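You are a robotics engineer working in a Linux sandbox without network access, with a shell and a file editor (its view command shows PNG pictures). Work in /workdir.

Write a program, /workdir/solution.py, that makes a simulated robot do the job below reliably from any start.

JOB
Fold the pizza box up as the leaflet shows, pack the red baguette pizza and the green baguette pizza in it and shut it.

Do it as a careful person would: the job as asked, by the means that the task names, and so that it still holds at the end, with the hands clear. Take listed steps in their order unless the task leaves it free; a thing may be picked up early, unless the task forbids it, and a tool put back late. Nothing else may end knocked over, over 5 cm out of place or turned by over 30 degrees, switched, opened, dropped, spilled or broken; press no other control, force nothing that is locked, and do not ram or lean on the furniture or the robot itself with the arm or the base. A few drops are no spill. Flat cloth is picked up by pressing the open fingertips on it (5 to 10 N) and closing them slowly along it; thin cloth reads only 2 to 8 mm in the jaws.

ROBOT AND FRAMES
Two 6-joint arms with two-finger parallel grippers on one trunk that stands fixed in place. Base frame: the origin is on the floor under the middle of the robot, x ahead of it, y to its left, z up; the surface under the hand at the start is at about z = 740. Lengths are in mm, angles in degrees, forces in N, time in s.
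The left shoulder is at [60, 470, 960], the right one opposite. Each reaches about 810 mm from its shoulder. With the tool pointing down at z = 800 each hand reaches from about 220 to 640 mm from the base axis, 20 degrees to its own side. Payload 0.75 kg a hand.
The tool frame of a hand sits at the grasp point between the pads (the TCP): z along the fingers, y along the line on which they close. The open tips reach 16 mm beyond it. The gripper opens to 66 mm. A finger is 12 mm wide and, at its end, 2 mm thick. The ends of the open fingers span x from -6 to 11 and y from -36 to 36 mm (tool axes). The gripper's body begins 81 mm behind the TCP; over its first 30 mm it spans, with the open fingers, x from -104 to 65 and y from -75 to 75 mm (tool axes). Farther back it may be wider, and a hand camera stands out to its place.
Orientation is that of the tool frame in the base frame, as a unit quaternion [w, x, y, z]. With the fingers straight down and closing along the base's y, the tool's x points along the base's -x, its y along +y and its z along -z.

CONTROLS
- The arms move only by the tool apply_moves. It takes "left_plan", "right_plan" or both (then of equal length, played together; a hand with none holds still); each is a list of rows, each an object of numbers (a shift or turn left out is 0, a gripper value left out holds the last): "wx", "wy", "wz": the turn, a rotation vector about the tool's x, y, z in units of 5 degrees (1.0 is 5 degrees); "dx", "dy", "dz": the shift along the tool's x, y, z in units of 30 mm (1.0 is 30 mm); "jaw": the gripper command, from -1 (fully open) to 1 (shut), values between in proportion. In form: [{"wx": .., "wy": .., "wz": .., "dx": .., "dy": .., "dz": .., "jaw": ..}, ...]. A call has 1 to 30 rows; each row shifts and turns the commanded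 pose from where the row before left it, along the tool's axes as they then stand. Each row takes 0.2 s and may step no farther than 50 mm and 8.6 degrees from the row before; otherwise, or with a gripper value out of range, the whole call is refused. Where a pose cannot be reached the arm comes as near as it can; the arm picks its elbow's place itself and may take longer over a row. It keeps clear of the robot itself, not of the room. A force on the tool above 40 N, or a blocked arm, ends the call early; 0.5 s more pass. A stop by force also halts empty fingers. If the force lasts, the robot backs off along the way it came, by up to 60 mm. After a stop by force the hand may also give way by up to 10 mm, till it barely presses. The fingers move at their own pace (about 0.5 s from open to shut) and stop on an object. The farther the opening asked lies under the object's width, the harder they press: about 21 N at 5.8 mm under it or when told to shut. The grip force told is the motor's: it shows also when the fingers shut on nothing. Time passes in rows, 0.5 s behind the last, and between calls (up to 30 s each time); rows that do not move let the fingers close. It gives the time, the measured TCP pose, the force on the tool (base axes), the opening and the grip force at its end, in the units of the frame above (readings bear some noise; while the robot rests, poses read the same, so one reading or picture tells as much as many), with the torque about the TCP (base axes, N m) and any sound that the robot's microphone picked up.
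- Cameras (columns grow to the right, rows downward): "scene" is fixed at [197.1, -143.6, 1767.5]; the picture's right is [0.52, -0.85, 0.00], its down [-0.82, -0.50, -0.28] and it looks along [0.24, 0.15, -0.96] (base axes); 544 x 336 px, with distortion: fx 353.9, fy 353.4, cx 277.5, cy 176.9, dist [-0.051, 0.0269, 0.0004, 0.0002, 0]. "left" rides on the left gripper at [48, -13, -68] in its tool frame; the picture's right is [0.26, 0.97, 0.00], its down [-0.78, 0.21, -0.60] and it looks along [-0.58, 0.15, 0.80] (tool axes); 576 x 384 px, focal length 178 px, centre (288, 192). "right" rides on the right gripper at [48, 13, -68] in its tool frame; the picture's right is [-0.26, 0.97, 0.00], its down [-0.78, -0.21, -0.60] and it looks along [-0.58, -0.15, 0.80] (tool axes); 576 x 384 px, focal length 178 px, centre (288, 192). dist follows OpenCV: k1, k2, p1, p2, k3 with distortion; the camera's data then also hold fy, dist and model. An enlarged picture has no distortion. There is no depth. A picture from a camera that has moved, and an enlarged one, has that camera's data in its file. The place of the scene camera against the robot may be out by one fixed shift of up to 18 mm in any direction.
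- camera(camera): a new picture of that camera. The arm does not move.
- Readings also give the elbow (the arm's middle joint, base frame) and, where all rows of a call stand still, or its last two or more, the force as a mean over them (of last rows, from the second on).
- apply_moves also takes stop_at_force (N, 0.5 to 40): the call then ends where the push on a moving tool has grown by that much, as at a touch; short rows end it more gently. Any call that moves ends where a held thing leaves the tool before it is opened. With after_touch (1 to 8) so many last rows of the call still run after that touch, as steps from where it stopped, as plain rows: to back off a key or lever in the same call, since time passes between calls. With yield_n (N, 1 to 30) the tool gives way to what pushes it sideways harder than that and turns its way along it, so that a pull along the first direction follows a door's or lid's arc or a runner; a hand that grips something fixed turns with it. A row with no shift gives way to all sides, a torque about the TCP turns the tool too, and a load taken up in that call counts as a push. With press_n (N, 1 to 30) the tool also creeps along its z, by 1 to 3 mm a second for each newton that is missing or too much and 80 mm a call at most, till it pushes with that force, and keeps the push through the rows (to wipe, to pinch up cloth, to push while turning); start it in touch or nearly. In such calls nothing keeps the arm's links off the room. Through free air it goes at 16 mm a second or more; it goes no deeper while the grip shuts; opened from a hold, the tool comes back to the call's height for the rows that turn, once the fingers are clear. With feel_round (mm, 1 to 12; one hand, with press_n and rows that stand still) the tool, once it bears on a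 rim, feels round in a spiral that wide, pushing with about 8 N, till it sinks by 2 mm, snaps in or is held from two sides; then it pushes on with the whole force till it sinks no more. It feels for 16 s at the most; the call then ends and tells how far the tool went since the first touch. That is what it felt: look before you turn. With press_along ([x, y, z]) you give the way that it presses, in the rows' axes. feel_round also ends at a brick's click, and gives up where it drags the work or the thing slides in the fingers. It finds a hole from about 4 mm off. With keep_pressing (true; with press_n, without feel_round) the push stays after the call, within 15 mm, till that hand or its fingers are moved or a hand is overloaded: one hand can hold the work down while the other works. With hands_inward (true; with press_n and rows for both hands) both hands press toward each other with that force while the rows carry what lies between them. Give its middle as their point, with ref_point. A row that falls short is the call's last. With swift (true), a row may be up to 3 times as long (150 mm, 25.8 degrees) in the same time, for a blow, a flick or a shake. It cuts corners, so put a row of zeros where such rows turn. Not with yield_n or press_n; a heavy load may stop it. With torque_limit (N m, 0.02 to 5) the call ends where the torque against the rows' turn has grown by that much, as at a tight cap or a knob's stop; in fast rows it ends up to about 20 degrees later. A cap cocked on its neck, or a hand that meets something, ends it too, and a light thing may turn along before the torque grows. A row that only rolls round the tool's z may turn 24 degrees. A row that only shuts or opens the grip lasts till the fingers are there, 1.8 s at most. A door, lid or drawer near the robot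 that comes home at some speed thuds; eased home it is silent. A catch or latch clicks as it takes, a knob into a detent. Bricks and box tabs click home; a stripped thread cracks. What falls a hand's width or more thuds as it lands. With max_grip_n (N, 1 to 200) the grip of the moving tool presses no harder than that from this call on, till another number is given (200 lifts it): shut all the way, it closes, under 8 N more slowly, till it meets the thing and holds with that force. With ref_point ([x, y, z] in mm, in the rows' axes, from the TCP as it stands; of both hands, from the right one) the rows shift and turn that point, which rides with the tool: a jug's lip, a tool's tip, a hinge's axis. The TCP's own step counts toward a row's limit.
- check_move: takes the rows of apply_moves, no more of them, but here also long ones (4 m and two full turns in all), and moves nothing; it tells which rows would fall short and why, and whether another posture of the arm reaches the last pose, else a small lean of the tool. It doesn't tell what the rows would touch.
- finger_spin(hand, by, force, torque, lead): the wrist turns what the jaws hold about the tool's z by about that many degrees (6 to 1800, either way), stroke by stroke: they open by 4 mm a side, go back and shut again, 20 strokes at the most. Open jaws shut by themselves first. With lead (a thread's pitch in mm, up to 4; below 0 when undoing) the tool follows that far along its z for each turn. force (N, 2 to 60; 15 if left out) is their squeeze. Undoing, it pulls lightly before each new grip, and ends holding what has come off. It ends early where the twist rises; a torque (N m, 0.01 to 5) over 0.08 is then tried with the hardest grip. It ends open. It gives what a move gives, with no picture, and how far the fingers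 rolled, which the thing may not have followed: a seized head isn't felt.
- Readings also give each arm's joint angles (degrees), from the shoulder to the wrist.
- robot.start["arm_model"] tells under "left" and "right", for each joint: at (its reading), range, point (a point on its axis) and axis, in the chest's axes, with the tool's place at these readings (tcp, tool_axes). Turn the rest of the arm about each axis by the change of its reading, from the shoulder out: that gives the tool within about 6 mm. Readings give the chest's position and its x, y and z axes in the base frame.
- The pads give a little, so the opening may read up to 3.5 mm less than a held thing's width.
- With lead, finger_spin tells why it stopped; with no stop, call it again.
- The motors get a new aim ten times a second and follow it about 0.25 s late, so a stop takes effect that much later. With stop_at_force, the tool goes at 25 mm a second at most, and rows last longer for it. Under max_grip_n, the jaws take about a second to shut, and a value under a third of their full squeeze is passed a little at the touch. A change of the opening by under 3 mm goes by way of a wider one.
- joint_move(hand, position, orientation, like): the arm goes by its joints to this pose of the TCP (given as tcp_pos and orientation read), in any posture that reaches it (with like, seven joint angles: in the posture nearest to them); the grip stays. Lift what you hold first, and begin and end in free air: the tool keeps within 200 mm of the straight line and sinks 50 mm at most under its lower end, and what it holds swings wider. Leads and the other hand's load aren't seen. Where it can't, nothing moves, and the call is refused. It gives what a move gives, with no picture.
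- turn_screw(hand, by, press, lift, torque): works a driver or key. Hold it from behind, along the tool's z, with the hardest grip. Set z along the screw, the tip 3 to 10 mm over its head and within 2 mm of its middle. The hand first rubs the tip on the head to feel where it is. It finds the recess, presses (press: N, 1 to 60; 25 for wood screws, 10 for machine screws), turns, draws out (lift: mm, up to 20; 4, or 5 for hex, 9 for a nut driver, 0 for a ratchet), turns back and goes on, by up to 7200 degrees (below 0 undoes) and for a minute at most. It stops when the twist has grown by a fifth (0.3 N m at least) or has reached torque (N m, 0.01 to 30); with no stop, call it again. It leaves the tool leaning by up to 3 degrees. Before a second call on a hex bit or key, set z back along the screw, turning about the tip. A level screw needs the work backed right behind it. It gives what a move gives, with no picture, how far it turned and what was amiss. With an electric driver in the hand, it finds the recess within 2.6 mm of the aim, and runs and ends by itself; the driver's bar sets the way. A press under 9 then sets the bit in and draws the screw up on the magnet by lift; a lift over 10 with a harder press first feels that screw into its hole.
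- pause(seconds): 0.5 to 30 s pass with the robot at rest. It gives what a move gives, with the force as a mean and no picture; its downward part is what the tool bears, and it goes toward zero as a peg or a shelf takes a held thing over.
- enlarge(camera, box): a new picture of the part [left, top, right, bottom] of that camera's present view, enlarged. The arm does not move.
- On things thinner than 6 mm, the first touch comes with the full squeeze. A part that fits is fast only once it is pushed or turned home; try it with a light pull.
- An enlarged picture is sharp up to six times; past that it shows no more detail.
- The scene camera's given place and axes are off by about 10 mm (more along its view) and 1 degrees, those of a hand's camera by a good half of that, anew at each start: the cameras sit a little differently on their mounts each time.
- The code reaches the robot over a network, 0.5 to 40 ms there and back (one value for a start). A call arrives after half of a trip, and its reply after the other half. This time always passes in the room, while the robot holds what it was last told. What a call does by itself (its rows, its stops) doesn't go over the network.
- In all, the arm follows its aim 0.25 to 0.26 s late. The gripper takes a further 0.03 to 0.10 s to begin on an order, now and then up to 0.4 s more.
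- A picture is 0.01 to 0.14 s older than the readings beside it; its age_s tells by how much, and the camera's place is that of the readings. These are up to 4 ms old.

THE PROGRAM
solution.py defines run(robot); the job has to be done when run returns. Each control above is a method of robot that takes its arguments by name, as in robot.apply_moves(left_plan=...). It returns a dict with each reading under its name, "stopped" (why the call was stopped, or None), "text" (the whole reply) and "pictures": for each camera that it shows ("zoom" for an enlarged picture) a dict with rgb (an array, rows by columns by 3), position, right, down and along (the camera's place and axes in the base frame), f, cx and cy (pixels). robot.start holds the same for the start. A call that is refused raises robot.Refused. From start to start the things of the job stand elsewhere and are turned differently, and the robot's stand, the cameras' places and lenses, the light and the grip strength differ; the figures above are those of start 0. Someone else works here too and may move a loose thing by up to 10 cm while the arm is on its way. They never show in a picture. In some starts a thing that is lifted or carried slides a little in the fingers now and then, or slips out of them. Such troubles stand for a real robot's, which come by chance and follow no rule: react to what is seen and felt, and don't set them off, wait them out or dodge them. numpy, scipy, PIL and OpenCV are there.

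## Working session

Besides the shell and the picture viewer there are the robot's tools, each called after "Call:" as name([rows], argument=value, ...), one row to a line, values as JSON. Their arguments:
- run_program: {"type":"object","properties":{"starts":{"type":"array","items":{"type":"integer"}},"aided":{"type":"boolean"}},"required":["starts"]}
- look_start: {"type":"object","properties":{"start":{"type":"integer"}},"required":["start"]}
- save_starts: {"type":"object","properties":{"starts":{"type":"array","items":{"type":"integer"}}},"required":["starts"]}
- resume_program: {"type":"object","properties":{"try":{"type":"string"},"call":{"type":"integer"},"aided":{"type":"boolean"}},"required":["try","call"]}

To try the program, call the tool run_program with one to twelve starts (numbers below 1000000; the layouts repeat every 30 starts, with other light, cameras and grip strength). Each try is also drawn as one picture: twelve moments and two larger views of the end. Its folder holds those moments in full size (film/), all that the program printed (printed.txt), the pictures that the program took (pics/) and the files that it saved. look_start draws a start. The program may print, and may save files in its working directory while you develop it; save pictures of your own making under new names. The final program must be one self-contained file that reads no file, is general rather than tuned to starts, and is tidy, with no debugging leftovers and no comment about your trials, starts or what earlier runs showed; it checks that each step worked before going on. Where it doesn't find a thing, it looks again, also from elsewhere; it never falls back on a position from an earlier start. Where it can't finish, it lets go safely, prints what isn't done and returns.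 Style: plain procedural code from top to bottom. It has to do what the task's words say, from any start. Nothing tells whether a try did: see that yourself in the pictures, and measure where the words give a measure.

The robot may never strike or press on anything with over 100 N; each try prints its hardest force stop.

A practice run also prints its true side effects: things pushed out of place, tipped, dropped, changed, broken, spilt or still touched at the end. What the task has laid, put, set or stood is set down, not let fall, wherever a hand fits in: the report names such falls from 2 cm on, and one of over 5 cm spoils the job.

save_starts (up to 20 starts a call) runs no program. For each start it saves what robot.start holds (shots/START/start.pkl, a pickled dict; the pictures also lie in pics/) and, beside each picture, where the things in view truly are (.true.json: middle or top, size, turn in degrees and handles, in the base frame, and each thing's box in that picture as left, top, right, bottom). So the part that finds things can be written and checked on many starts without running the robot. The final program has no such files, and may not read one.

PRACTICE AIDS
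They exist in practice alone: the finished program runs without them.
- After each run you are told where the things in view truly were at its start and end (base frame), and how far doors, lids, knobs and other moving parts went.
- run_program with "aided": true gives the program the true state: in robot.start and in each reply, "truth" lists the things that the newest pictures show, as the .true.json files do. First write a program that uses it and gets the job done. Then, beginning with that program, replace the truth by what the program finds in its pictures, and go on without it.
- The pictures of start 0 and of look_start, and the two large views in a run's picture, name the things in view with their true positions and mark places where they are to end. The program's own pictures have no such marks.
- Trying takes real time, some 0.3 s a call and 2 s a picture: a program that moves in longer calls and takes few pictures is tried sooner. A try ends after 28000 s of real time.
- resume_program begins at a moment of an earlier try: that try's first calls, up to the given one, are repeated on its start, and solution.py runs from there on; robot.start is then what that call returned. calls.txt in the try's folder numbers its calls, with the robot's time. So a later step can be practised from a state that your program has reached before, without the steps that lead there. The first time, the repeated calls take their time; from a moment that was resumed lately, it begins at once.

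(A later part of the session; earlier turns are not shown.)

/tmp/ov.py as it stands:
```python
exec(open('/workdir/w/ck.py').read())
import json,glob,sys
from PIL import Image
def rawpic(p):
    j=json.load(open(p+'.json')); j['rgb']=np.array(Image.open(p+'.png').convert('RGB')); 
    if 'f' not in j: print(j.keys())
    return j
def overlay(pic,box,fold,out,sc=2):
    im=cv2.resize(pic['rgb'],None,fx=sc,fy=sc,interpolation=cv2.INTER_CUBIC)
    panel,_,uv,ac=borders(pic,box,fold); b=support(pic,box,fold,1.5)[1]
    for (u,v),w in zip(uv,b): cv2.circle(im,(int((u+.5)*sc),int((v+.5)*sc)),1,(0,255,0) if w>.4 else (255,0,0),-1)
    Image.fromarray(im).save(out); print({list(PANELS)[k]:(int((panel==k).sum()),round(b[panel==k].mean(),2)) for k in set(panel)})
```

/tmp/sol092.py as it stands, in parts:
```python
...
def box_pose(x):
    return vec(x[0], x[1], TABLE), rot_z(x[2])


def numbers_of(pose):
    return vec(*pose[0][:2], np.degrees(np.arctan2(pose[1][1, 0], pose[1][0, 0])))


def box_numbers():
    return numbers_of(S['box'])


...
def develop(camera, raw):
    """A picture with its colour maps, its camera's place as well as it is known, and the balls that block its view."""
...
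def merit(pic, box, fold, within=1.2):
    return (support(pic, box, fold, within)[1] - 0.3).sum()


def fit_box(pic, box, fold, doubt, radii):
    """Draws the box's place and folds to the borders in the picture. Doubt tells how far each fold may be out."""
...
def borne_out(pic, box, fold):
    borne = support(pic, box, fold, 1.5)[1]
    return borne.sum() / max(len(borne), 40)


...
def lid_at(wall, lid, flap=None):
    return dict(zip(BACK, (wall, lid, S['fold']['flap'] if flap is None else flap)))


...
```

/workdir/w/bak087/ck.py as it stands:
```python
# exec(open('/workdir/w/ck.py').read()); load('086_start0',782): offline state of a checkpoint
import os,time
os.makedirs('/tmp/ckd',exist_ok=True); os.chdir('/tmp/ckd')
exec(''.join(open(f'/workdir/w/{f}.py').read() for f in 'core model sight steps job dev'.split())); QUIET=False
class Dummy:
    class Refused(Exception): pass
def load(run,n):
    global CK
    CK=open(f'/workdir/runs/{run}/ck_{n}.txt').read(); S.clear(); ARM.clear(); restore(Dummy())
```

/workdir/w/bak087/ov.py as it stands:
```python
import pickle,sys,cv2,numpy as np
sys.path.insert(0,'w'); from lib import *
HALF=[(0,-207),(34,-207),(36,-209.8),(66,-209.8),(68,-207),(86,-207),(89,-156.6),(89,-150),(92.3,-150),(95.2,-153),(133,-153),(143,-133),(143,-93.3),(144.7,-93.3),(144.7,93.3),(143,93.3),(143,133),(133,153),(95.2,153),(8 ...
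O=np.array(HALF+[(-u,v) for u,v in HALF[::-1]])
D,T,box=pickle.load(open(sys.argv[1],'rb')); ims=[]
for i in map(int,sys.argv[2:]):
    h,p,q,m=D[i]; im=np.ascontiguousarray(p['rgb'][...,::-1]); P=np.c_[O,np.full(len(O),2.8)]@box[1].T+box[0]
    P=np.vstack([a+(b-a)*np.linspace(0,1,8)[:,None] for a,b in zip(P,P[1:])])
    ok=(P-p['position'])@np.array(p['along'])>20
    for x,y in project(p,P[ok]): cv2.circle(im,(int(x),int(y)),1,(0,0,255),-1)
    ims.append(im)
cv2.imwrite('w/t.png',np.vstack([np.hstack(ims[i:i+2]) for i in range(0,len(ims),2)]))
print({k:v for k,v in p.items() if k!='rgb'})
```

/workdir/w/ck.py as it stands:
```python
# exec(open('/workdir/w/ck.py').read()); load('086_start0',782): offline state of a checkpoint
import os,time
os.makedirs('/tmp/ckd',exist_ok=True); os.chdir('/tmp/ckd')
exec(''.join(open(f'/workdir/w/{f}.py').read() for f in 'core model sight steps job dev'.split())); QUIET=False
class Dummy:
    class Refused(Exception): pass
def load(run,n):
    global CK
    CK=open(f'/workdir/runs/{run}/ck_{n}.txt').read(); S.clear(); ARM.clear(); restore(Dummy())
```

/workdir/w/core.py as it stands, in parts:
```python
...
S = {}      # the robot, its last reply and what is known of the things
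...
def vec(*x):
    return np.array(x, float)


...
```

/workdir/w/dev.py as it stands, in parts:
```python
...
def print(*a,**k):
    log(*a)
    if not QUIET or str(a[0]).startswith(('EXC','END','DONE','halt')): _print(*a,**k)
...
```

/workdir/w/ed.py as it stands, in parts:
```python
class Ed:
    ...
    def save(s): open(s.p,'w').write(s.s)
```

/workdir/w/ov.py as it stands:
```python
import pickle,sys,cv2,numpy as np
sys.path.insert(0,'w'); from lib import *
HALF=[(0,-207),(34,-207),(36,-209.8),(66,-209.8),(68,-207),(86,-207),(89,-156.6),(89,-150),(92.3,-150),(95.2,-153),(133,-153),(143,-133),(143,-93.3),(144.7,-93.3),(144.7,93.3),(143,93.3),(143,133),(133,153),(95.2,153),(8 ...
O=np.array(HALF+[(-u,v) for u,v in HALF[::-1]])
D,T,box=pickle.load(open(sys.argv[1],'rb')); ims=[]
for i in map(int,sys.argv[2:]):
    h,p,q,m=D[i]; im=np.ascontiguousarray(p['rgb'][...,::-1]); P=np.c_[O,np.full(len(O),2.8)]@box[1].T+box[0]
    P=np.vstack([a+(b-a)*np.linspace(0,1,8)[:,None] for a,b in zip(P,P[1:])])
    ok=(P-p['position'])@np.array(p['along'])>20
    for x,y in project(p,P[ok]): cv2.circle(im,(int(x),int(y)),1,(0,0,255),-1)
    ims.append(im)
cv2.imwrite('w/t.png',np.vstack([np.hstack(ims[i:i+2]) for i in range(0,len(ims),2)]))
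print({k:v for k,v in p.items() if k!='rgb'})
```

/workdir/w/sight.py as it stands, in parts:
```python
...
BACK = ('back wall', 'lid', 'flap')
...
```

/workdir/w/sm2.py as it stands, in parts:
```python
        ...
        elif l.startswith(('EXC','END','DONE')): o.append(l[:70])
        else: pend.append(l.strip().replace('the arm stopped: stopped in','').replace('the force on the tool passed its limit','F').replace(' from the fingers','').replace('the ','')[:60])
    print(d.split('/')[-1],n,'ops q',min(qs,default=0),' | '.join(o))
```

View /tmp/m81.png

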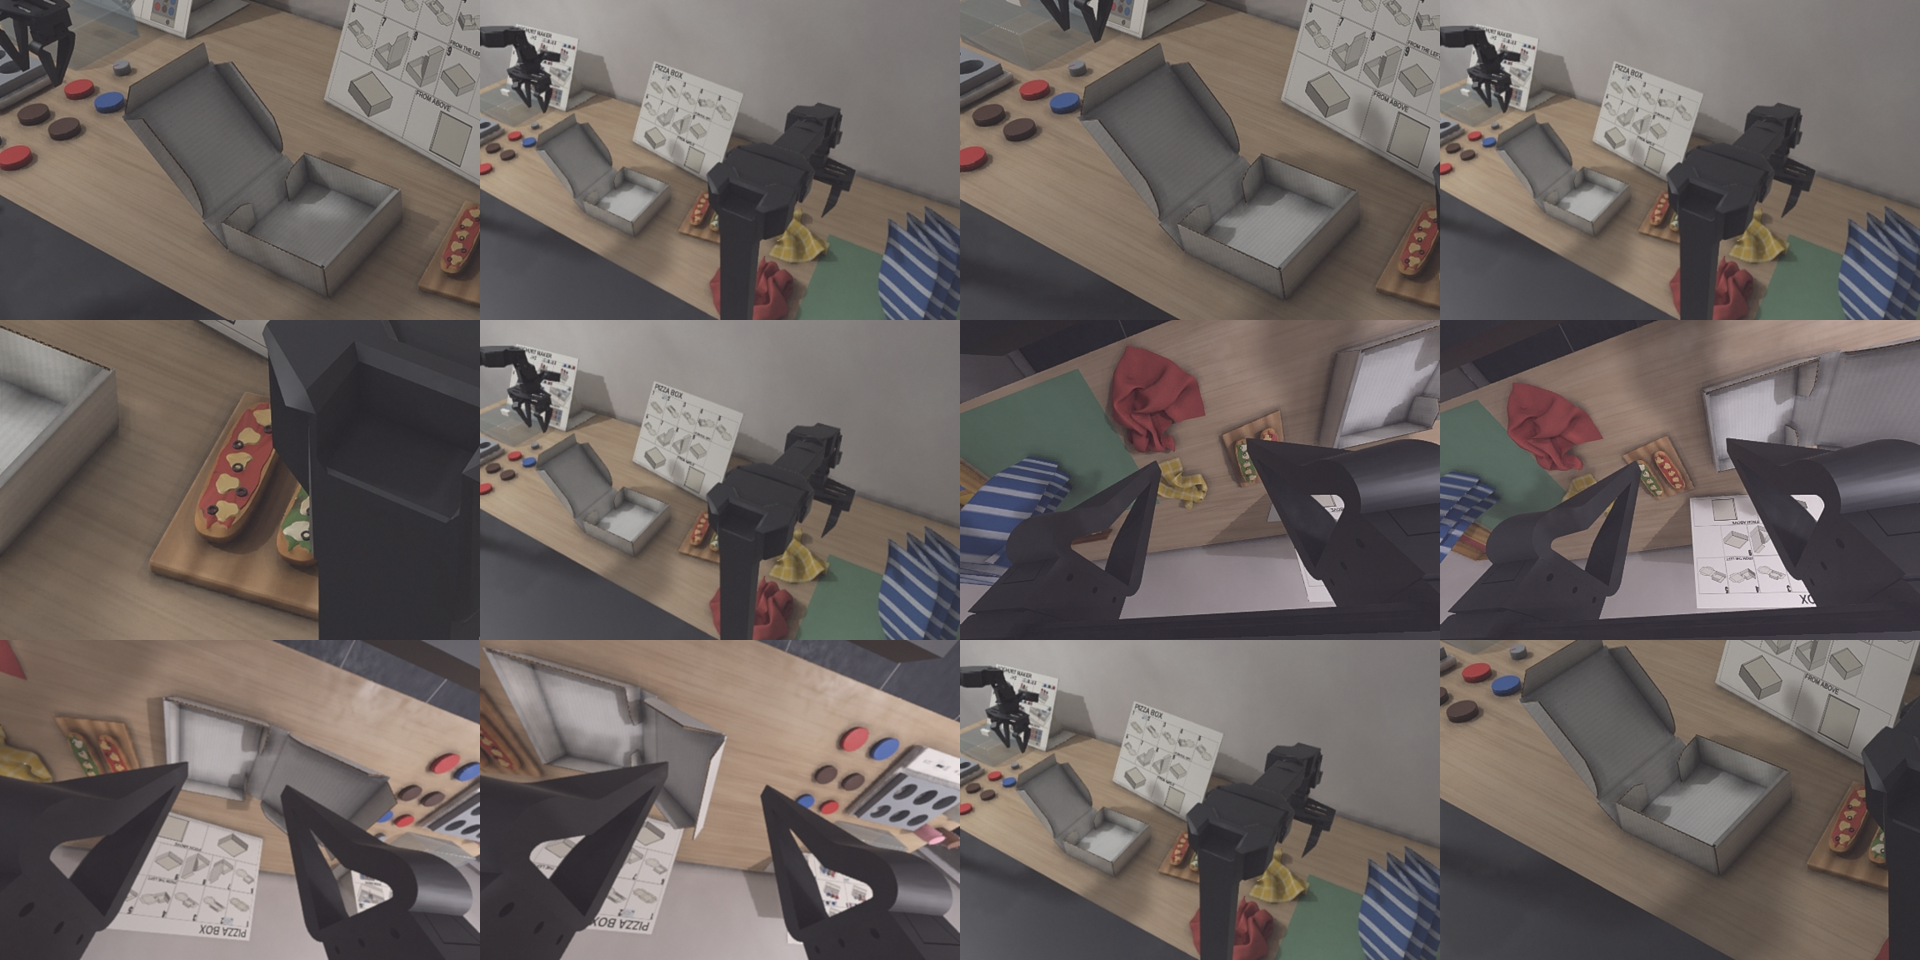

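```bash
cd /workdir; for s in 78 79; do echo == $s; awk '/INJECTED/{f=1} f' runs/095_start$s/log.txt | grep -v "^check" | cut -c1-200 | head -44; done; echo; for s in 74 76 66 72 80; do echo == $s; tac runs/095_start$s/log.txt | awk '/BEGIN/{exit} {print}' | tac | sed -n 10,24p | cut -c1-110; done; ls runs/095_start75/pics | grep png | tail -14
```

```text
== 78
shut lid: INJECTED
TRUE [404, 93, 741] 1.0 ns=90? fs=89? nfe=90? ffe=90? nbe=90 fbe=90? F=90? T=91? I=89? B=74? lid=36 nw=88 fw=90 flap=64
c799 lid l6 406,92,1 q75 B=45 lid=38 !flap:64/58
BEGIN 837 lid
  r clamps 4,-93,20 e 1,0,3 f -1,0,4 o 8,33 B=46
  l  -4,60,213 e 4,5,-2 f -2,2,0 o 0,26 lid=45
  l  0,-1,182 e 0,-2,-2 f -4,4,3 o 0,26 lid=56
  l  4,10,170 e -4,6,-13 f -1,3,14 o 0,26 B=75 flap=58
  l  -1,30,136 e 1,-2,6 f 1,1,4 o 0,26 nbe=93 fbe=92 B=78 flap=51
  l  -1,24,129 e 1,2,-5 f -1,3,12 o 0,26 fbe=94 B=80 lid=58 nw=90 fw=92
  l  -3,23,101 e 3,-1,8 f 0,0,1 o 0,26 fbe=92 B=84 lid=66 fw=95
  l  -3,22,85 e 3,-4,7 f -1,1,2 o 0,26 B=88 lid=71
  l  -2,20,86 e 2,-2,6 f 1,0,2 o 0,26 B=90 lid=67 flap=56
  r  -5,-112,84 e 0,3,3 f -3,-3,0 o 0,23 
  l  0,20,89 e 0,-2,2 f -4,5,9 o 0,26 lid=65 flap=82
  r  -1,-98,78 e -4,6,5 f -2,-7,-2 o 0,23 
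  l  2,18,92 e -2,-1,-3 f -3,6,6 o 0,26 lid=63 flap=120
  r  -5,-71,86 e 0,-3,-3 f -2,-9,-1 o 0,23 
  l  2,14,85 e -1,1,-2 f -2,2,6 o 0,26 lid=68 flap=118
  r  -7,-76,70 e 2,-1,6 f 6,1,-3 o 0,24 
  l  1,13,78 e -1,2,-1 f -2,2,6 o 0,26 lid=74
  r  -10,-78,65 e 5,-3,2 f 3,0,-3 o 0,23 
  l  1,13,71 e -1,1,0 f 1,1,5 o 0,26 B=88 lid=81 flap=116
  r  -8,-82,61 e 3,-2,1 f 3,1,-3 o 0,23 
  l  1,14,68 e -1,-1,0 f -1,3,7 o 0,25 nbe=90 lid=85 flap=113
  r  -6,-85,62 e 1,0,0 f 0,-2,-4 o 0,23 
  l  0,14,61 e 0,-1,2 f 0,0,2 o 0,25 lid=89 flap=90
  r  -1,-121,74 e -4,2,-3 f 3,1,-1 o 0,24 
  l  0,13,53 e 0,-1,2 f 0,0,3 o 0,26 fbe=90 lid=94 flap=86
  r  -6,-128,83 e 1,-1,-2 f 3,2,-2 o 0,23 
  l  0,14,53 e 0,-1,2 f 0,-1,3 o 0,26 
  r  -7,-129,82 e 2,0,-1 f 3,2,-1 o 0,23 
  l held 0,13,53 e 0,-1,2 f -1,1,5 o 0,26 
  l off 3,39,103 e -3,2,-4 f 2,-1,0 o 0,26 
TRUE [411, 87, 741] 1.0 ns=91? fs=91? nfe=90? ffe=90? nbe=90 fbe=90? F=90? T=90? I=89? B=88? lid=94? nw=91? fw=93? flap=86?
c837 lid l6 413,87,0 q85 B=88 lid=98 flap=78
DONE
{'joint_move': [21, 23.33498740196228], 'apply_moves': [699, 1563.2271206378937], 'camera': [39, 69.7033371925354], 'enlarge': [91, 90.6086676120758], 'pause': [26, 204.63926553726196]}
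END 2230s cpu 182 sim 1672.8 calls 876
== 79
shut lid: INJECTED
TRUE [395, 70, 741] 10.0 ns=90? fs=89? nfe=90? ffe=90? nbe=89? fbe=89? F=90? T=90? I=89? B=73? lid=39 nw=90 fw=90 flap=64
c810 lid l6 401,75,11 q72 B=46 lid=41 !flap:64/57
BEGIN 850 lid
  r clamps 4,-93,19 e 1,0,4 f 0,2,8 o 8,21 B=47
  l  -2,52,211 e 2,5,-2 f -2,2,-1 o 0,16 lid=48
  l  7,-6,183 e -7,-4,-9 f -4,13,10 o 0,16 B=75 lid=56
  l  7,4,173 e -6,6,-21 f 0,3,14 o 0,16 flap=58
  l  -3,22,138 e 3,1,0 f 1,0,7 o 0,16 nbe=92 T=88 I=92 B=78 flap=51
  l  -4,20,131 e 4,5,-6 f -2,1,20 o 0,16 nbe=94 B=80 lid=58 nw=91 fw=92
  l  -8,29,87 e 7,-7,21 f 0,0,3 o 0,16 nbe=90 B=85 lid=71 fw=94
  l  -3,24,81 e 3,-5,11 f -1,2,1 o 0,16 B=89
  l  -2,21,83 e 1,-3,10 f -1,4,3 o 0,16 lid=69 flap=61
  r  7,-115,83 e -2,5,4 f -3,-4,0 o 0,17 
  l  1,18,89 e -1,0,2 f -2,4,3 o 0,16 lid=64 flap=105
  r  5,-89,84 e 1,-2,0 f -1,-4,0 o 0,18 
  l  2,18,90 e -2,-1,0 f 0,6,4 o 0,16 fbe=92 lid=66 flap=120
  r  6,-76,83 e -1,2,0 f -4,-9,0 o 0,17 
  l  3,16,88 e -3,0,-4 f -1,5,4 o 0,16 flap=124
  r  6,-74,79 e -1,-3,-3 f 1,-3,0 o 0,18 
  l  2,12,81 e -2,2,-4 f 0,3,6 o 0,16 lid=72
  r  2,-78,65 e 3,-3,2 f 1,-2,-1 o 0,18 
  l  2,14,73 e -2,0,-1 f 1,1,7 o 0,16 B=86 lid=81 flap=121
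  r  2,-81,61 e 3,-3,1 f 0,-2,-1 o 0,17 
  l  1,13,69 e -1,0,-2 f 0,3,10 o 0,16 lid=83 flap=119
  r  3,-85,59 e 2,0,3 f -1,-3,-2 o 0,17 
  l  0,14,58 e 0,-1,4 f 2,0,2 o 0,16 fbe=90 lid=91 flap=88
  r  10,-121,72 e -5,2,-1 f 3,2,-2 o 0,17 
  l  0,14,54 e 0,-1,2 f 0,1,6 o 0,16 B=88 lid=94 flap=86
  r  6,-129,81 e -1,0,0 f 3,2,-2 o 0,18 
  l  -1,13,54 e 1,-1,2 f 1,2,5 o 0,16 
  r  6,-129,81 e 0,0,0 f 2,2,-2 o 0,17 
  l held -1,13,54 e 1,-1,2 f -1,2,7 o 0,16 
  l off -1,41,100 e 1,0,-2 f 1,-2,-1 o 0,16 
TRUE [406, 62, 741] 7.0 ns=91? fs=91? nfe=90 ffe=90? nbe=90? fbe=90? F=90? T=87 I=92? B=88? lid=94? nw=93? fw=94? flap=86?
c850 lid l6 413,67,8 q95 B=88 lid=98 flap=78 nw=96
DONE
{'joint_move': [28, 32.21626019477844], 'apply_moves': [713, 1613.5878703594208], 'camera': [39, 71.99649453163147], 'enlarge': [87, 89.29825353622437], 'pause': [26, 206.30361914634705]}
END 2255s cpu 148 sim 1697.9 calls 893

== 74
  r  -6,-109,87 e 1,0,-1 f -2,-3,0 o 0,18 
  l  1,19,91 e -1,-2,0 f -1,4,9 o 0,18 flap=81
  r  -5,-96,77 e -1,5,6 f -2,-7,-3 o 0,18 
  l  3,20,94 e -3,-3,-5 f -3,6,12 o 0,18 lid=62 flap=105
  r  -2,-78,77 e -3,4,6 f -1,-7,-6 o 0,18 
  l  1,17,83 e -1,-1,1 f 1,2,7 o 0,18 lid=71 flap=118
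  r  -9,-74,74 e 4,-3,2 f 3,1,-3 o 0,18 
  l  0,17,75 e 0,-3,3 f 1,2,4 o 0,17 B=88 lid=79 flap=114
  r  -9,-78,68 e 4,-3,-1 f 2,0,0 o 0,17 
  l  -1,17,67 e 1,-2,5 f 1,1,3 o 0,17 fbe=89 lid=85 flap=103
  r  -5,-84,63 e -1,0,-1 f 2,0,-2 o 0,17 
  l  -3,15,64 e 3,-2,3 f 1,2,5 o 0,18 lid=87 flap=91
  r  -4,-83,64 e -1,-1,-2 f 2,1,-3 o 0,17 
  l  -4,12,60 e 3,1,3 f -1,1,2 o 0,17 lid=90
  r  -4,-119,72 e -1,0,-1 f 2,2,0 o 0,17 
== 76
  r  -6,-109,87 e 1,0,-1 f -2,-3,0 o 0,22 
  l  0,19,91 e 0,-2,0 f -2,4,9 o 0,25 flap=82
  r  -6,-97,77 e 0,5,6 f -2,-7,-3 o 0,23 
  l  1,19,92 e -1,-2,-2 f -2,3,8 o 0,25 flap=116
  r  -5,-72,84 e -1,-2,-2 f -1,-6,-2 o 0,22 
  l  1,16,82 e -1,0,2 f 1,1,5 o 0,25 lid=71
  r  -7,-76,72 e 2,-1,4 f 3,1,-3 o 0,23 
  l  -1,16,74 e 1,-1,4 f 1,1,5 o 0,25 B=88 lid=79 flap=112
  r  -9,-80,67 e 3,-1,1 f 1,0,-4 o 0,22 
  l  -1,16,69 e 1,-2,3 f 1,1,4 o 0,25 fbe=92 lid=84 flap=104
  r  -5,-84,62 e 0,0,0 f 1,1,0 o 0,23 
  l  -1,15,65 e 1,-2,2 f -1,2,4 o 0,25 fbe=90 lid=86 flap=101
  r  -4,-85,62 e -2,0,0 f 1,0,0 o 0,23 
  l  -1,15,60 e 1,-2,2 f 0,0,2 o 0,25 lid=89 flap=90
  r  -4,-118,75 e -2,-1,-4 f 1,2,-1 o 0,23 
== 66
  r  -6,-110,85 e 0,1,2 f -1,-4,0 o 0,16 
  l  0,20,92 e 0,-3,-1 f -3,6,12 o 0,16 flap=82
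  r  -5,-97,76 e 0,5,7 f -1,-8,-4 o 0,16 
  l  2,20,94 e -2,-3,-4 f 0,1,5 o 0,16 lid=63 flap=113
  r  -2,-75,79 e -3,1,4 f 0,-6,-2 o 0,16 
  l  2,17,83 e -2,-1,1 f 1,4,10 o 0,16 lid=72 flap=118
  r  -5,-76,73 e 0,-1,3 f 1,0,-4 o 0,17 
  l  1,16,76 e -1,-1,2 f 0,3,6 o 0,16 B=88 lid=79
  r  -8,-79,69 e 3,-2,-1 f 0,1,-4 o 0,16 
  l  0,16,69 e 0,-2,2 f 1,3,6 o 0,16 nbe=89 fbe=89 lid=84 flap=112
  r  -8,-83,63 e 3,-1,-1 f 0,-1,0 o 0,17 
  l  0,16,66 e 0,-2,2 f 1,3,8 o 0,16 lid=87 flap=107
  r  -6,-86,60 e 1,1,2 f 0,-1,-1 o 0,16 
  l  -4,11,59 e 4,2,4 f 1,1,3 o 0,16 lid=90 flap=89
  r  -2,-116,76 e -3,-3,-5 f 1,2,-2 o 0,16 
== 72
  r  -7,-109,88 e 2,0,-1 f -3,-2,1 o 0,21 
  l  0,19,92 e 0,-1,-1 f -3,4,8 o 0,23 flap=78
  r  -5,-97,79 e 0,6,5 f -3,-7,-3 o 0,21 
  l  3,18,93 e -3,-1,-3 f -3,3,8 o 0,23 flap=112
  r  -5,-74,82 e 0,0,0 f -1,-6,-1 o 0,22 
  l  2,15,84 e -2,0,-1 f -1,2,6 o 0,23 lid=71 flap=116
  r  -9,-73,70 e 4,-4,7 f 4,2,-4 o 0,21 
  l  3,14,77 e -2,0,1 f 1,0,4 o 0,24 B=88 lid=78 flap=113
  r  -9,-78,65 e 4,-3,2 f 3,1,-3 o 0,22 
  l  0,16,67 e 0,-2,5 f 0,1,3 o 0,23 fbe=89 lid=86 flap=92
  r  -5,-82,63 e 0,-2,-1 f 2,-2,1 o 0,21 
  l  -1,16,65 e 1,-2,2 f -1,1,2 o 0,23 
  r  -6,-83,64 e 1,-2,-2 f 3,2,-2 o 0,22 
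  l  -1,15,59 e 1,-2,4 f -1,2,3 o 0,24 lid=91 flap=89
  r  -2,-124,73 e -3,5,-1 f 2,2,-2 o 0,21 
== 80
  r  -6,-109,88 e 1,0,-2 f -1,-3,0 o 0,24 
  l  0,20,91 e 0,-2,0 f -3,4,8 o 0,24 flap=86
  r  -5,-95,79 e 0,3,4 f -2,-6,-2 o 0,24 
  l  0,20,90 e 0,-3,0 f -4,4,8 o 0,23 flap=118
  r  -6,-72,83 e 0,-2,0 f -1,-7,-1 o 0,23 
  l  0,16,82 e 0,-1,1 f -1,1,5 o 0,23 lid=72 flap=116
  r  -7,-77,71 e 2,0,6 f 2,1,-3 o 0,24 
  l  0,15,75 e 0,-1,2 f 0,2,6 o 0,23 lid=78 flap=111
  r  -7,-81,64 e 2,0,3 f 1,0,-2 o 0,24 
  l  0,16,69 e 0,-2,3 f 0,2,3 o 0,24 B=88 lid=84 flap=104
  r  -5,-84,61 e 0,0,1 f 1,-2,0 o 0,24 
  l  0,16,66 e 0,-3,2 f -1,2,4 o 0,24 fbe=90 lid=87 flap=98
  r  -4,-86,61 e -2,1,1 f 1,-2,0 o 0,23 
  l  -1,14,59 e 1,-1,3 f 0,1,2 o 0,24 lid=90 flap=90
  r  -4,-119,74 e -2,-1,-3 f 2,2,-1 o 0,24 
960_scene.png
961_zoom.png
962_scene.png
964_zoom.png
975_zoom.png
976_scene.png
977_zoom.png
978_scene.png
980_zoom.png
986_zoom.png
987_scene.png
988_zoom.png
989_scene.png
991_zoom.png
```

```bash
cd /workdir; ls runs/095_start75/pics | grep png | tail -22 | tr '\n' ' '; cat > /tmp/t75.py <<'E'
exec(open('/tmp/ov.py').read())
load('095_start75',904)
import glob
print(box_numbers(),{k:round(float(v)) for k,v in S['fold'].items()},D['delta'])
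P='/workdir/runs/095_start75/pics/'
for n in sys.argv[1:]:
    pic=develop('scene',rawpic(P+n))
    f=dict(S['fold']); st=fit_box(pic,S['box'],f,dict.fromkeys(BACK,10),(4,2.5,2))
    print(n,'found',numbers_of(st[0]),[round(st[1][k]) for k in BACK],round(merit(pic,*st)),round(borne_out(pic,*st),2))
    overlay(pic,*st,'/tmp/o1.png')
    f.update(lid_at(47,38,53)); st=fit_box(pic,box_pose(vec(383,88,-11)+D['delta']),f,dict.fromkeys(BACK,5),(4,2.5,2))
    print(n,'true',numbers_of(st[0]),[round(st[1][k]) for k in BACK],round(merit(pic,*st)),round(borne_out(pic,*st),2))
    overlay(pic,*st,'/tmp/o2.png')
a,b=Image.open('/tmp/o1.png'),Image.open('/tmp/o2.png'); W=Image.new('RGB',(a.width*2,a.height)); W.paste(a,(0,0)); W.paste(b,(a.width,0)); W.thumbnail((1900,1000)); W.save('/tmp/o.png')
E
grep -n "enlarge\|camera" runs/095_start75/calls.txt | tail -22 | cut -c1-90
```

```text
896_scene.png 899_zoom.png 934_zoom.png 935_scene.png 936_zoom.png 937_scene.png 939_zoom.png 959_zoom.png 960_scene.png 961_zoom.png 962_scene.png 964_zoom.png 975_zoom.png 976_scene.png 977_zoom.png 978_scene.png 980_zoom.png 986_zoom.png 987_scene.png 988_zoom.png 989_scene.png 991_zoom.png 879:879 1688.2 s camera
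881:881 1693.8 s enlarge
901:901 1724.1 s enlarge
902:902 1727.7 s camera
903:903 1728.1 s enlarge
904:904 1732.6 s camera
906:906 1738.6 s enlarge
917:917 1752.8 s enlarge
918:918 1755.5 s camera
919:919 1755.8 s enlarge
920:920 1759.2 s camera
922:922 1766.5 s enlarge
928:928 1778.4 s enlarge
929:929 1781.1 s camera
930:930 1781.7 s enlarge
931:931 1784.8 s camera
933:933 1790.4 s enlarge
944:944 1804.9 s enlarge
945:945 1807.4 s camera
946:946 1807.9 s enlarge
947:947 1810.9 s camera
948:948 1810.9 s enlarge
```

```bash
cd /workdir; python3 /tmp/t75.py 959_zoom 961_zoom
```

```text
[384.6  98.9 -11. ] {'base': 0, 'front wall': 90, 'wall top': 90, 'inner wall': 90, 'back wall': 64, 'lid': 22, 'flap': 52, 'near side': 90, 'near wing': 90, 'near front ear': 90, 'near back ear': 95, 'far side': 90, 'far wing': 91, 'far front ear': 90, 'far back ear': 93} [-0.  -0.7  0. ]
959_zoom found [384.8  99.  -11. ] [55, 33, 50] 98 0.66
{'base': (2, np.float64(0.03)), 'front wall': (26, np.float64(0.99)), 'wall top': (2, np.float64(0.67)), 'back wall': (13, np.float64(0.7)), 'lid': (28, np.float64(0.89)), 'flap': (78, np.float64(0.76)), 'near side': (27, np.float64(0.72)), 'near wing': (25, np.float64(0.4)), 'near back ear': (18, np.float64(0.0)), 'far side': (27, np.float64(0.9)), 'far wing': (22, np.float64(0.66)), 'far back ear': (18, np.float64(0.0))}
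959_zoom true [382.8  88.3 -11.1] [43, 42, 52] 120 0.74
{'base': (2, np.float64(0.37)), 'front wall': (26, np.float64(0.31)), 'wall top': (2, np.float64(0.95)), 'back wall': (15, np.float64(0.91)), 'lid': (27, np.float64(0.92)), 'flap': (78, np.float64(0.76)), 'near side': (27, np.float64(0.74)), 'near wing': (24, np.float64(0.44)), 'near back ear': (18, np.float64(0.78)), 'far side': (27, np.float64(0.96)), 'far wing': (22, np.float64(0.89)), 'far back ear': (18, np.float64(0.74))}
961_zoom found [384.8  98.9 -11. ] [55, 33, 50] 100 0.67
{'base': (2, np.float64(0.03)), 'front wall': (26, np.float64(0.99)), 'wall top': (2, np.float64(0.6)), 'back wall': (13, np.float64(0.67)), 'lid': (28, np.float64(0.91)), 'flap': (78, np.float64(0.77)), 'near side': (27, np.float64(0.74)), 'near wing': (25, np.float64(0.45)), 'near back ear': (18, np.float64(0.0)), 'far side': (27, np.float64(0.91)), 'far wing': (22, np.float64(0.65)), 'far back ear': (18, np.float64(0.0))}
961_zoom true [382.8  88.2 -11.1] [43, 42, 52] 121 0.74
{'base': (2, np.float64(0.3)), 'front wall': (26, np.float64(0.27)), 'wall top': (2, np.float64(0.89)), 'back wall': (15, np.float64(0.86)), 'lid': (27, np.float64(0.93)), 'flap': (78, np.float64(0.77)), 'near side': (27, np.float64(0.77)), 'near wing': (24, np.float64(0.47)), 'near back ear': (18, np.float64(0.78)), 'far side': (27, np.float64(0.98)), 'far wing': (22, np.float64(0.86)), 'far back ear': (18, np.float64(0.73))}
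```

View /tmp/o.png

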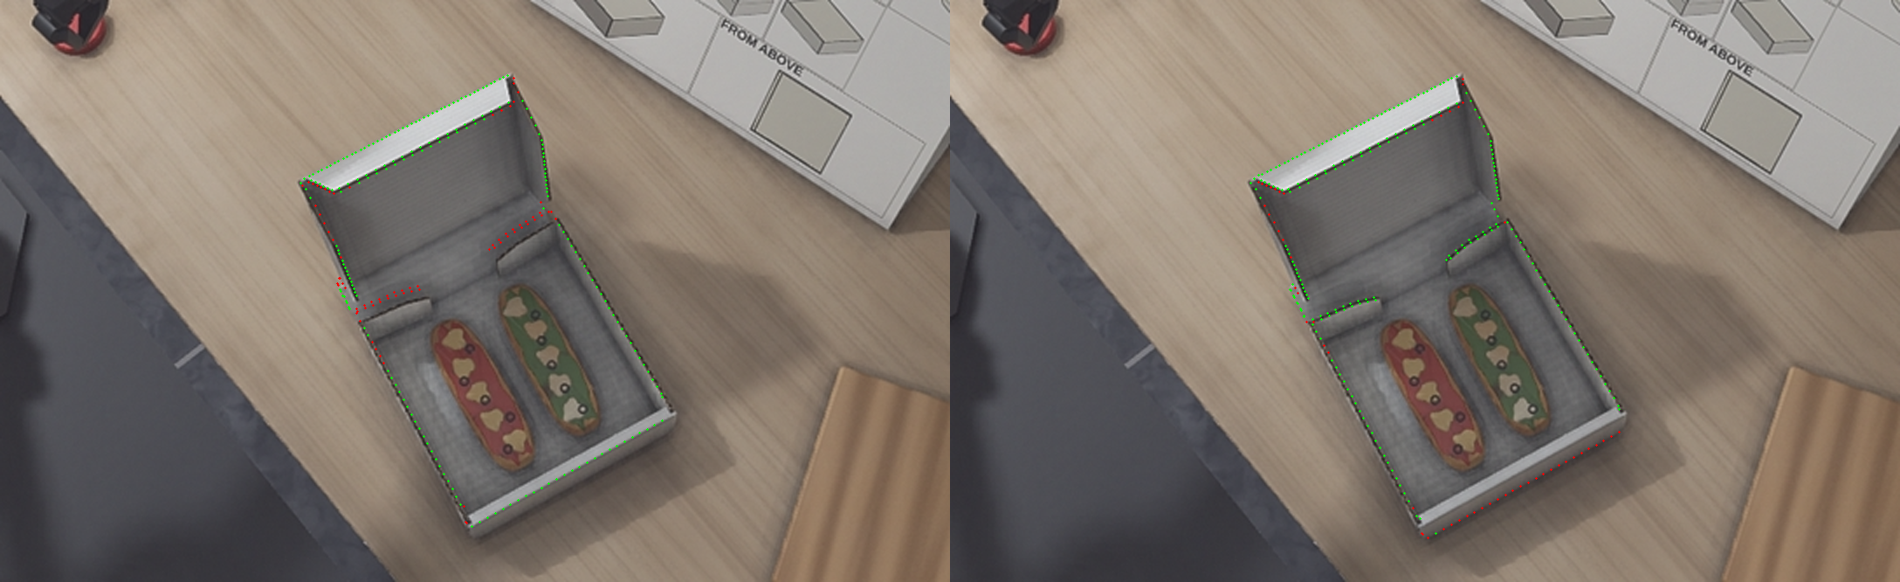

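```bash
cd /workdir; for d in runs/095_start*; do echo "== $d $(grep -c '^BEGIN' $d/log.txt) ops"; grep -E "^[a-z ]+: |^c[0-9]+ .*!" $d/log.txt | cut -c1-130 | sed 's/the arm stopped: stopped in//' | tr '\n' '|' | cut -c1-1100; echo; done
```

```text
== runs/095_start66 46 ops
c136 lift fs l10 387,221,0 q94 fs=22 !fs:28/22|c326 drag  l12 384,220,0 q86  !fs:87/82|c337 ear nfe r8 384,220,0 q89 nfe=90 !fs:87/82|c360 lift I l12 385,227,-1 q89 I=8 !fs:87/82|c381 drag  l12 431,217,11 q91  !fs:87/82|fold wall: the inner wall does not go down|c533 drag  l12 382,141,-9 q85 ns=79 !ns:88/79|fold wall: the hands cannot both get at the front wall|c544 wall 382,141,-9 q85  !ns:88/79|c545 bend fs l12 381,142,-9 q86  !ns:88/79|c555 bend ns l12 380,141,-10 q86  !ns:88/80|c566 wall r-3 381,142,-10 q88 F=90 T=78 I=100 nfe=80 ffe=86 !ns:89/79|c609 top l12 383,140,-9 q88  !ns:89/79|c622 lift fw l10 378,139,-8 q88 T=90 I=90 fw=6 !ns:89/79|c642 lift fw l7 373,141,-9 q89 fw=35 !ns:89/79|c660 bend fw l10 371,140,-10 q90 fw=63 !ns:89/79|c675 overfold fw l7 363,144,-12 q88 fw=90 !ns:89/79|c702 lift nw l11 363,143,-14 q89 nw=11 !ns:89/79|c724 lift nw l12 364,143,-14 q90 nw=34 !ns:89/79|c742 bend nw l12 359,145,-14 q90 nw=63 !ns:89/79|c763 overfold nw l8 359,146,-15 q89 nw=89 !ns:89/79|c790 lift flap l12 360,136,-15 q89 flap=9 !ns:89/79|c809 lift flap l12 360,134,-15 q89 flap=32 !ns:8

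== runs/095_start69 39 ops
raise front: the arm stopped: it fell short|c664 lift flap l12 410,92,-9 q83 flap=16 !flap:10/16|c817 lid l6 414,84,-9 q89 B=89 lid=96 flap=90 nw=82 !nbe:94/99|

== runs/095_start72 43 ops
c295 ear nbe l10 402,98,3 q97 ns=75 nbe=85 !nbe:91/85|c318 ear ffe r8 402,98,3 q98 fs=83 ffe=85 !nbe:91/85|c340 ear nfe r11 401,99,3 q97 nfe=85 !nbe:91/85|c362 lift I r10 401,107,3 q98 I=10 !nbe:90/85|c383 front r6 401,107,3 q98 F=51 !nbe:90/85|c412 bend fs l12 403,107,4 q97 fs=88 !nbe:90/85|c422 bend ns l12 400,106,4 q97 ns=89 !nbe:90/85|fold wall: the arm stopped: it fell short|c433 wall r5 399,104,4 q95 F=90 T=105 I=100 nfe=90 !nbe:90/85|c496 wall r9 400,104,4 q95 T=61 !nbe:90/85|c529 top l11 402,103,4 q95  !nbe:90/85|c542 lift fw l11 396,100,6 q95 T=90 I=90 fw=10 !nbe:90/85|c561 lift fw l10 399,98,8 q95 fw=34 !nbe:90/85|c579 bend fw l12 398,97,8 q95 fw=62 !nbe:90/85|c597 overfold fw l10 401,98,9 q96 fw=89 !nbe:90/85|c624 drag  l12 414,98,0 q95  !nbe:90/85|c635 lift nw l9 419,94,-1 q95 nw=11 !nbe:90/85|c655 lift nw l12 423,91,-2 q95 nw=33 !nbe:90/85|c673 bend nw l12 426,94,-1 q95 nw=63 !nbe:90/85|c690 overfold nw l8 433,95,1 q96 nw=88 !nbe:90/85|c716 lift flap l12 436,89,1 q97 flap=10 !nbe:90/85|c736 lift flap l12 438,85,0 q95 flap=33 !nbe:90/85|c797 lid l9 446,89,1 q85 B=39 !nbe:

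== runs/095_start74 47 ops
bend: the fingers did not shut on the near side|lift:  row 4 (left hand): the force on the tool passed its limit at 40 N (the readings are from after t|overfold: the far wing lies askew in the fingers|overfold: the far wing lies askew in the fingers|overfold: the far wing lies askew in the fingers|lift:  row 1 (left hand): the force on the tool passed its limit at 40 N (the readings are from after t|bend: the fingers did not shut on the near wing|c950 lid l6 403,114,-10 q95 B=99 lid=86 flap=85 !B:88/99 pose [ 2.7 10.6  0.1]|

== runs/095_start75 43 ops
c204 overfold ns l10 412,96,0 q96 ns=87 nfe=-17 nbe=-16 !nbe:-36/-16|c230 ear fbe l11 413,97,0 q94 fs=74 fbe=93 !nbe:-36/-16|shut lid: INJECTED|shut lid: the left hand is caught|c879 lid l6 385,99,-11 q70 B=64 lid=22 flap=52 !B:47/64 lid:38/22 pose [ 1.7 11.6  0.3]|shut lid:  row 2 (right hand): the force on the tool passed its limit at 49 N (the readings are from af|c904 lid l6 390,115,-11 q68  !B:45/64 lid:37/22 pose [ 1.4 12.4  0.2]|shut lid: the box has been moved|c920 lid l6 390,115,-11 q69  !B:45/64 lid:37/22 pose [ 1.4 12.5  0.2]|shut lid:  row 2 (right hand): the force on the tool passed its limit at 41 N (the readings are from af|c931 lid l6 397,130,-10 q69  !B:44/64 lid:36/22 pose [ 0.9 13.5  0.5]|

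== runs/095_start76 38 ops
lift:  row 1 (left hand): the force on the tool passed its limit at 40 N (the readings are from after t|

== runs/095_start77 45 ops
bend: the near side slipped from the fingers|fold wall: the inner wall does not go down|fold wall: INJECTED|lift:  row 4 (left hand): the force on the tool passed its limit at 40 N (the readings are from after t|bend: the near wing slipped from the fingers|c952 lid l6 427,90,-8 q85 B=89 lid=89 flap=94 !ns:90/80|

== runs/095_start78 41 ops
lift: the flap slipped from the fingers|shut lid: INJECTED|c799 lid l6 406,92,1 q75 B=45 lid=38 !flap:64/58|

== runs/095_start79 39 ops
bend: the fingers did not shut on the near wing|c647 lift flap l12 427,75,-2 q95 flap=16 !flap:10/16|shut lid: INJECTED|c810 lid l6 401,75,11 q72 B=46 lid=41 !flap:64/57|

== runs/095_start80 41 ops
lift:  row 1 (left hand): the force on the tool passed its limit at 40 N (the readings are from after t|

== runs/095_start81 37 ops

== runs/095_start82 39 ops
lift: the far side slipped from the fingers|c488 lift fw l10 412,102,3 q94 fw=39 !fw:32/39|c822 lid l6 406,85,1 q86 B=89 lid=96 flap=86 !fbe:90/96|
```

```bash
cd /workdir; grep -n -B7 "fell short" runs/095_start72/log.txt runs/095_start69/log.txt | cut -d- -f2- | cut -c1-220; echo; grep -n -B5 -A3 "askew" runs/095_start74/log.txt | grep -v check| cut -c1-150; echo; grep -n -B14 -A22 "does not go down" runs/095_start66/log.txt | grep -v check | cut -c1-170
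```

```text
236-  r shut 30,-88,23 e -6,-5,-14 f 3,6,3 o 18,24 T=88 I=76
237-  r shut 29,-88,22 e -5,-4,-13 f 2,3,0 o 16,25 T=82 I=85
238-  r shut 28,-89,22 e -5,-3,-12 f 3,6,3 o 14,20 T=74 I=97
239-  r shut 28,-91,22 e -4,-2,-12 f -1,1,5 o 10,19 T=70 I=107
240-  r shut 29,-93,21 e -5,0,-12 f 0,3,0 o 8,30 I=110
241-  r eased 29,-93,21 e -5,-1,-12 f 2,3,8 o 9,9 T=72 I=108
242-   TEXT left hand out of reach, approached as far as the arm can: row 13 (row 13: the arm would meet the other arm; short by 17.
runs/095_start72/log.txt:243:fold wall: the arm stopped: it fell short
-
182-  l holds -2,22,2 e 2,-2,0 f 1,1,25 o 0,20 
183-  r  27,-190,21 e -4,11,2 f -4,-1,4 o 66,0 
184-  r  24,-168,34 e -2,8,4 f 0,-2,-1 o 66,0 F=6 T=4 I=13
185-  r  24,-145,75 e -1,-3,-4 f 0,-4,-2 o 66,0 fs=87 F=26 T=9 I=19
186-  r  21,-119,99 e 2,-7,-3 f 1,-2,-1 o 66,0 fs=84 ffe=83 F=51
187-  r  16,-82,115 e 7,-13,-4 f -5,-4,0 o 66,0 ffe=87 F=76 T=7 I=16
188-   TEXT right hand out of reach, approached as far as the arm can: row 4 (row 4: the arm would meet the other arm; short by 4.0 
runs/095_start69/log.txt:189:raise front: the arm stopped: it fell short

309-c575 bend fw l12 377,89,5 q93 fw=60
310-BEGIN 595 overfold fw
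311-  l shut 88,258,35 e -1,-2,2 f 3,-1,0 o 4,7 fw=79
312-  l shut 86,257,35 e 1,-1,2 f 1,-1,2 o 5,22 fw=64
313-  l 21 79,256,39 e -4,-1,-6 f 1,0,10 o 6,22 fw=75
314:overfold: the far wing lies askew in the fingers
316-TRUE [374, 87, 742] 8.0 ns=90? fs=90? nfe=90? ffe=90? nbe=91 fbe=92? F=90? T=90? I=89? fw=58
317-c595 overfold fw l10 371,87,8 q93 
318-BEGIN 609 overfold fw
319-  l shut 87,256,34 e 1,-1,3 f 2,-1,-2 o 6,5 fw=68
320-  l shut 85,254,36 e 2,1,1 f 1,0,1 o 5,22 fw=66
321-  l 21 78,254,39 e -3,2,-6 f 1,0,10 o 5,22 fw=78
322:overfold: the far wing lies askew in the fingers
324-TRUE [367, 83, 742] 10.0 ns=90? fs=90? nfe=90? ffe=90? nbe=91 fbe=92? F=90? T=90? I=89? fw=58
325-c609 overfold fw l10 364,82,10 q92 
326-BEGIN 623 overfold fw
327-  l shut 86,236,34 e 1,-1,4 f 2,0,-2 o 6,5 fw=71
328-  l shut 85,235,36 e 2,0,1 f 1,-2,1 o 4,22 fw=68
329-  l 21 77,234,39 e -2,1,-5 f -1,1,13 o 6,22 fw=82
330:overfold: the far wing lies askew in the fingers
332-TRUE [362, 76, 742] 13.0 ns=90? fs=90? nfe=90? ffe=90? nbe=91 fbe=92? F=90? T=90? I=89? fw=58
333-c623 overfold fw l9 359,75,13 q88 

226-   STOP 476 row 2 (right hand): the held thing left the tool
227-   STOP 477 stopped (right hand): the held thing left the tool
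228-  r  28,-85,22 e -4,0,-3 f -2,-5,5 o 29,2 I=53
229-   STOP 480 row 2 (right hand): the held thing left the tool
230-  r  27,-87,18 e -4,2,-2 f 1,3,0 o 26,2 I=60
231-  r shut 26,-89,19 e -2,-1,-4 f 3,3,-3 o 20,18 T=89 I=74
232-  r shut 26,-89,24 e -3,-3,-14 f 0,3,1 o 18,17 
233-  r shut 27,-89,27 e -4,-3,-18 f -2,-2,2 o 18,17 T=91 I=72
234-  r shut 28,-89,30 e -4,-3,-21 f -4,-2,4 o 17,20 I=73
235-  r shut 28,-89,31 e -4,-3,-22 f -1,-4,4 o 16,21 T=89
236-  r shut 28,-89,32 e -5,-4,-23 f -1,-2,6 o 16,18 F=90
237-  r shut 29,-89,32 e -5,-4,-23 f -2,-2,5 o 16,18 
238-  r shut 29,-89,33 e -6,-4,-24 f -1,0,6 o 16,18 
239-  r shut 29,-88,32 e -6,-4,-23 f -1,0,6 o 16,19 
240:fold wall: the inner wall does not go down
242-TRUE [397, 110, 741] 0.0 ns=88 fs=86? nfe=88? ffe=84? nbe=92 fbe=93 F=52? T=56? I=42?
243-c454 wall r3 402,111,0 q85 F=53 T=42 I=59
244-BEGIN 512 bend fs
245-  l shut 90,0,25 e 1,0,5 f 3,-3,0 o 2,21 fs=89 ffe=86
247-TRUE [394, 110, 741] 0.0 ns=88 fs=86? nfe=88? ffe=84? nbe=92 fbe=93 F=51? T=56? I=42?
248-c512 bend fs l12 400,112,0 q85 
249-BEGIN 522 bend ns
250-  l shut -93,1,27 e 2,-1,3 f -1,0,3 o 2,20 
252-TRUE [392, 111, 742] 0.0 ns=88 fs=86? nfe=88? ffe=84? nbe=92 fbe=93 F=51? T=56? I=42?
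253-c522 bend ns l12 398,112,0 q85 
254-BEGIN 533 drag 
255-  l shut 90,3,22 e 1,-2,7 f 3,-2,-1 o 2,21 fs=89 ffe=86
257-TRUE [377, 139, 741] -9.0 ns=88 fs=86? nfe=88? ffe=84? nbe=92 fbe=93 F=51? T=56? I=42?
258-c533 drag  l12 382,141,-9 q85 ns=79 !ns:88/79
259-BEGIN 544 wall
260-fold wall: the hands cannot both get at the front wall
261-TRUE [377, 139, 741] -9.0 ns=88 fs=86? nfe=88? ffe=84? nbe=92 fbe=93 F=51? T=56? I=42?
262-c544 wall 382,141,-9 q85  !ns:88/79
```

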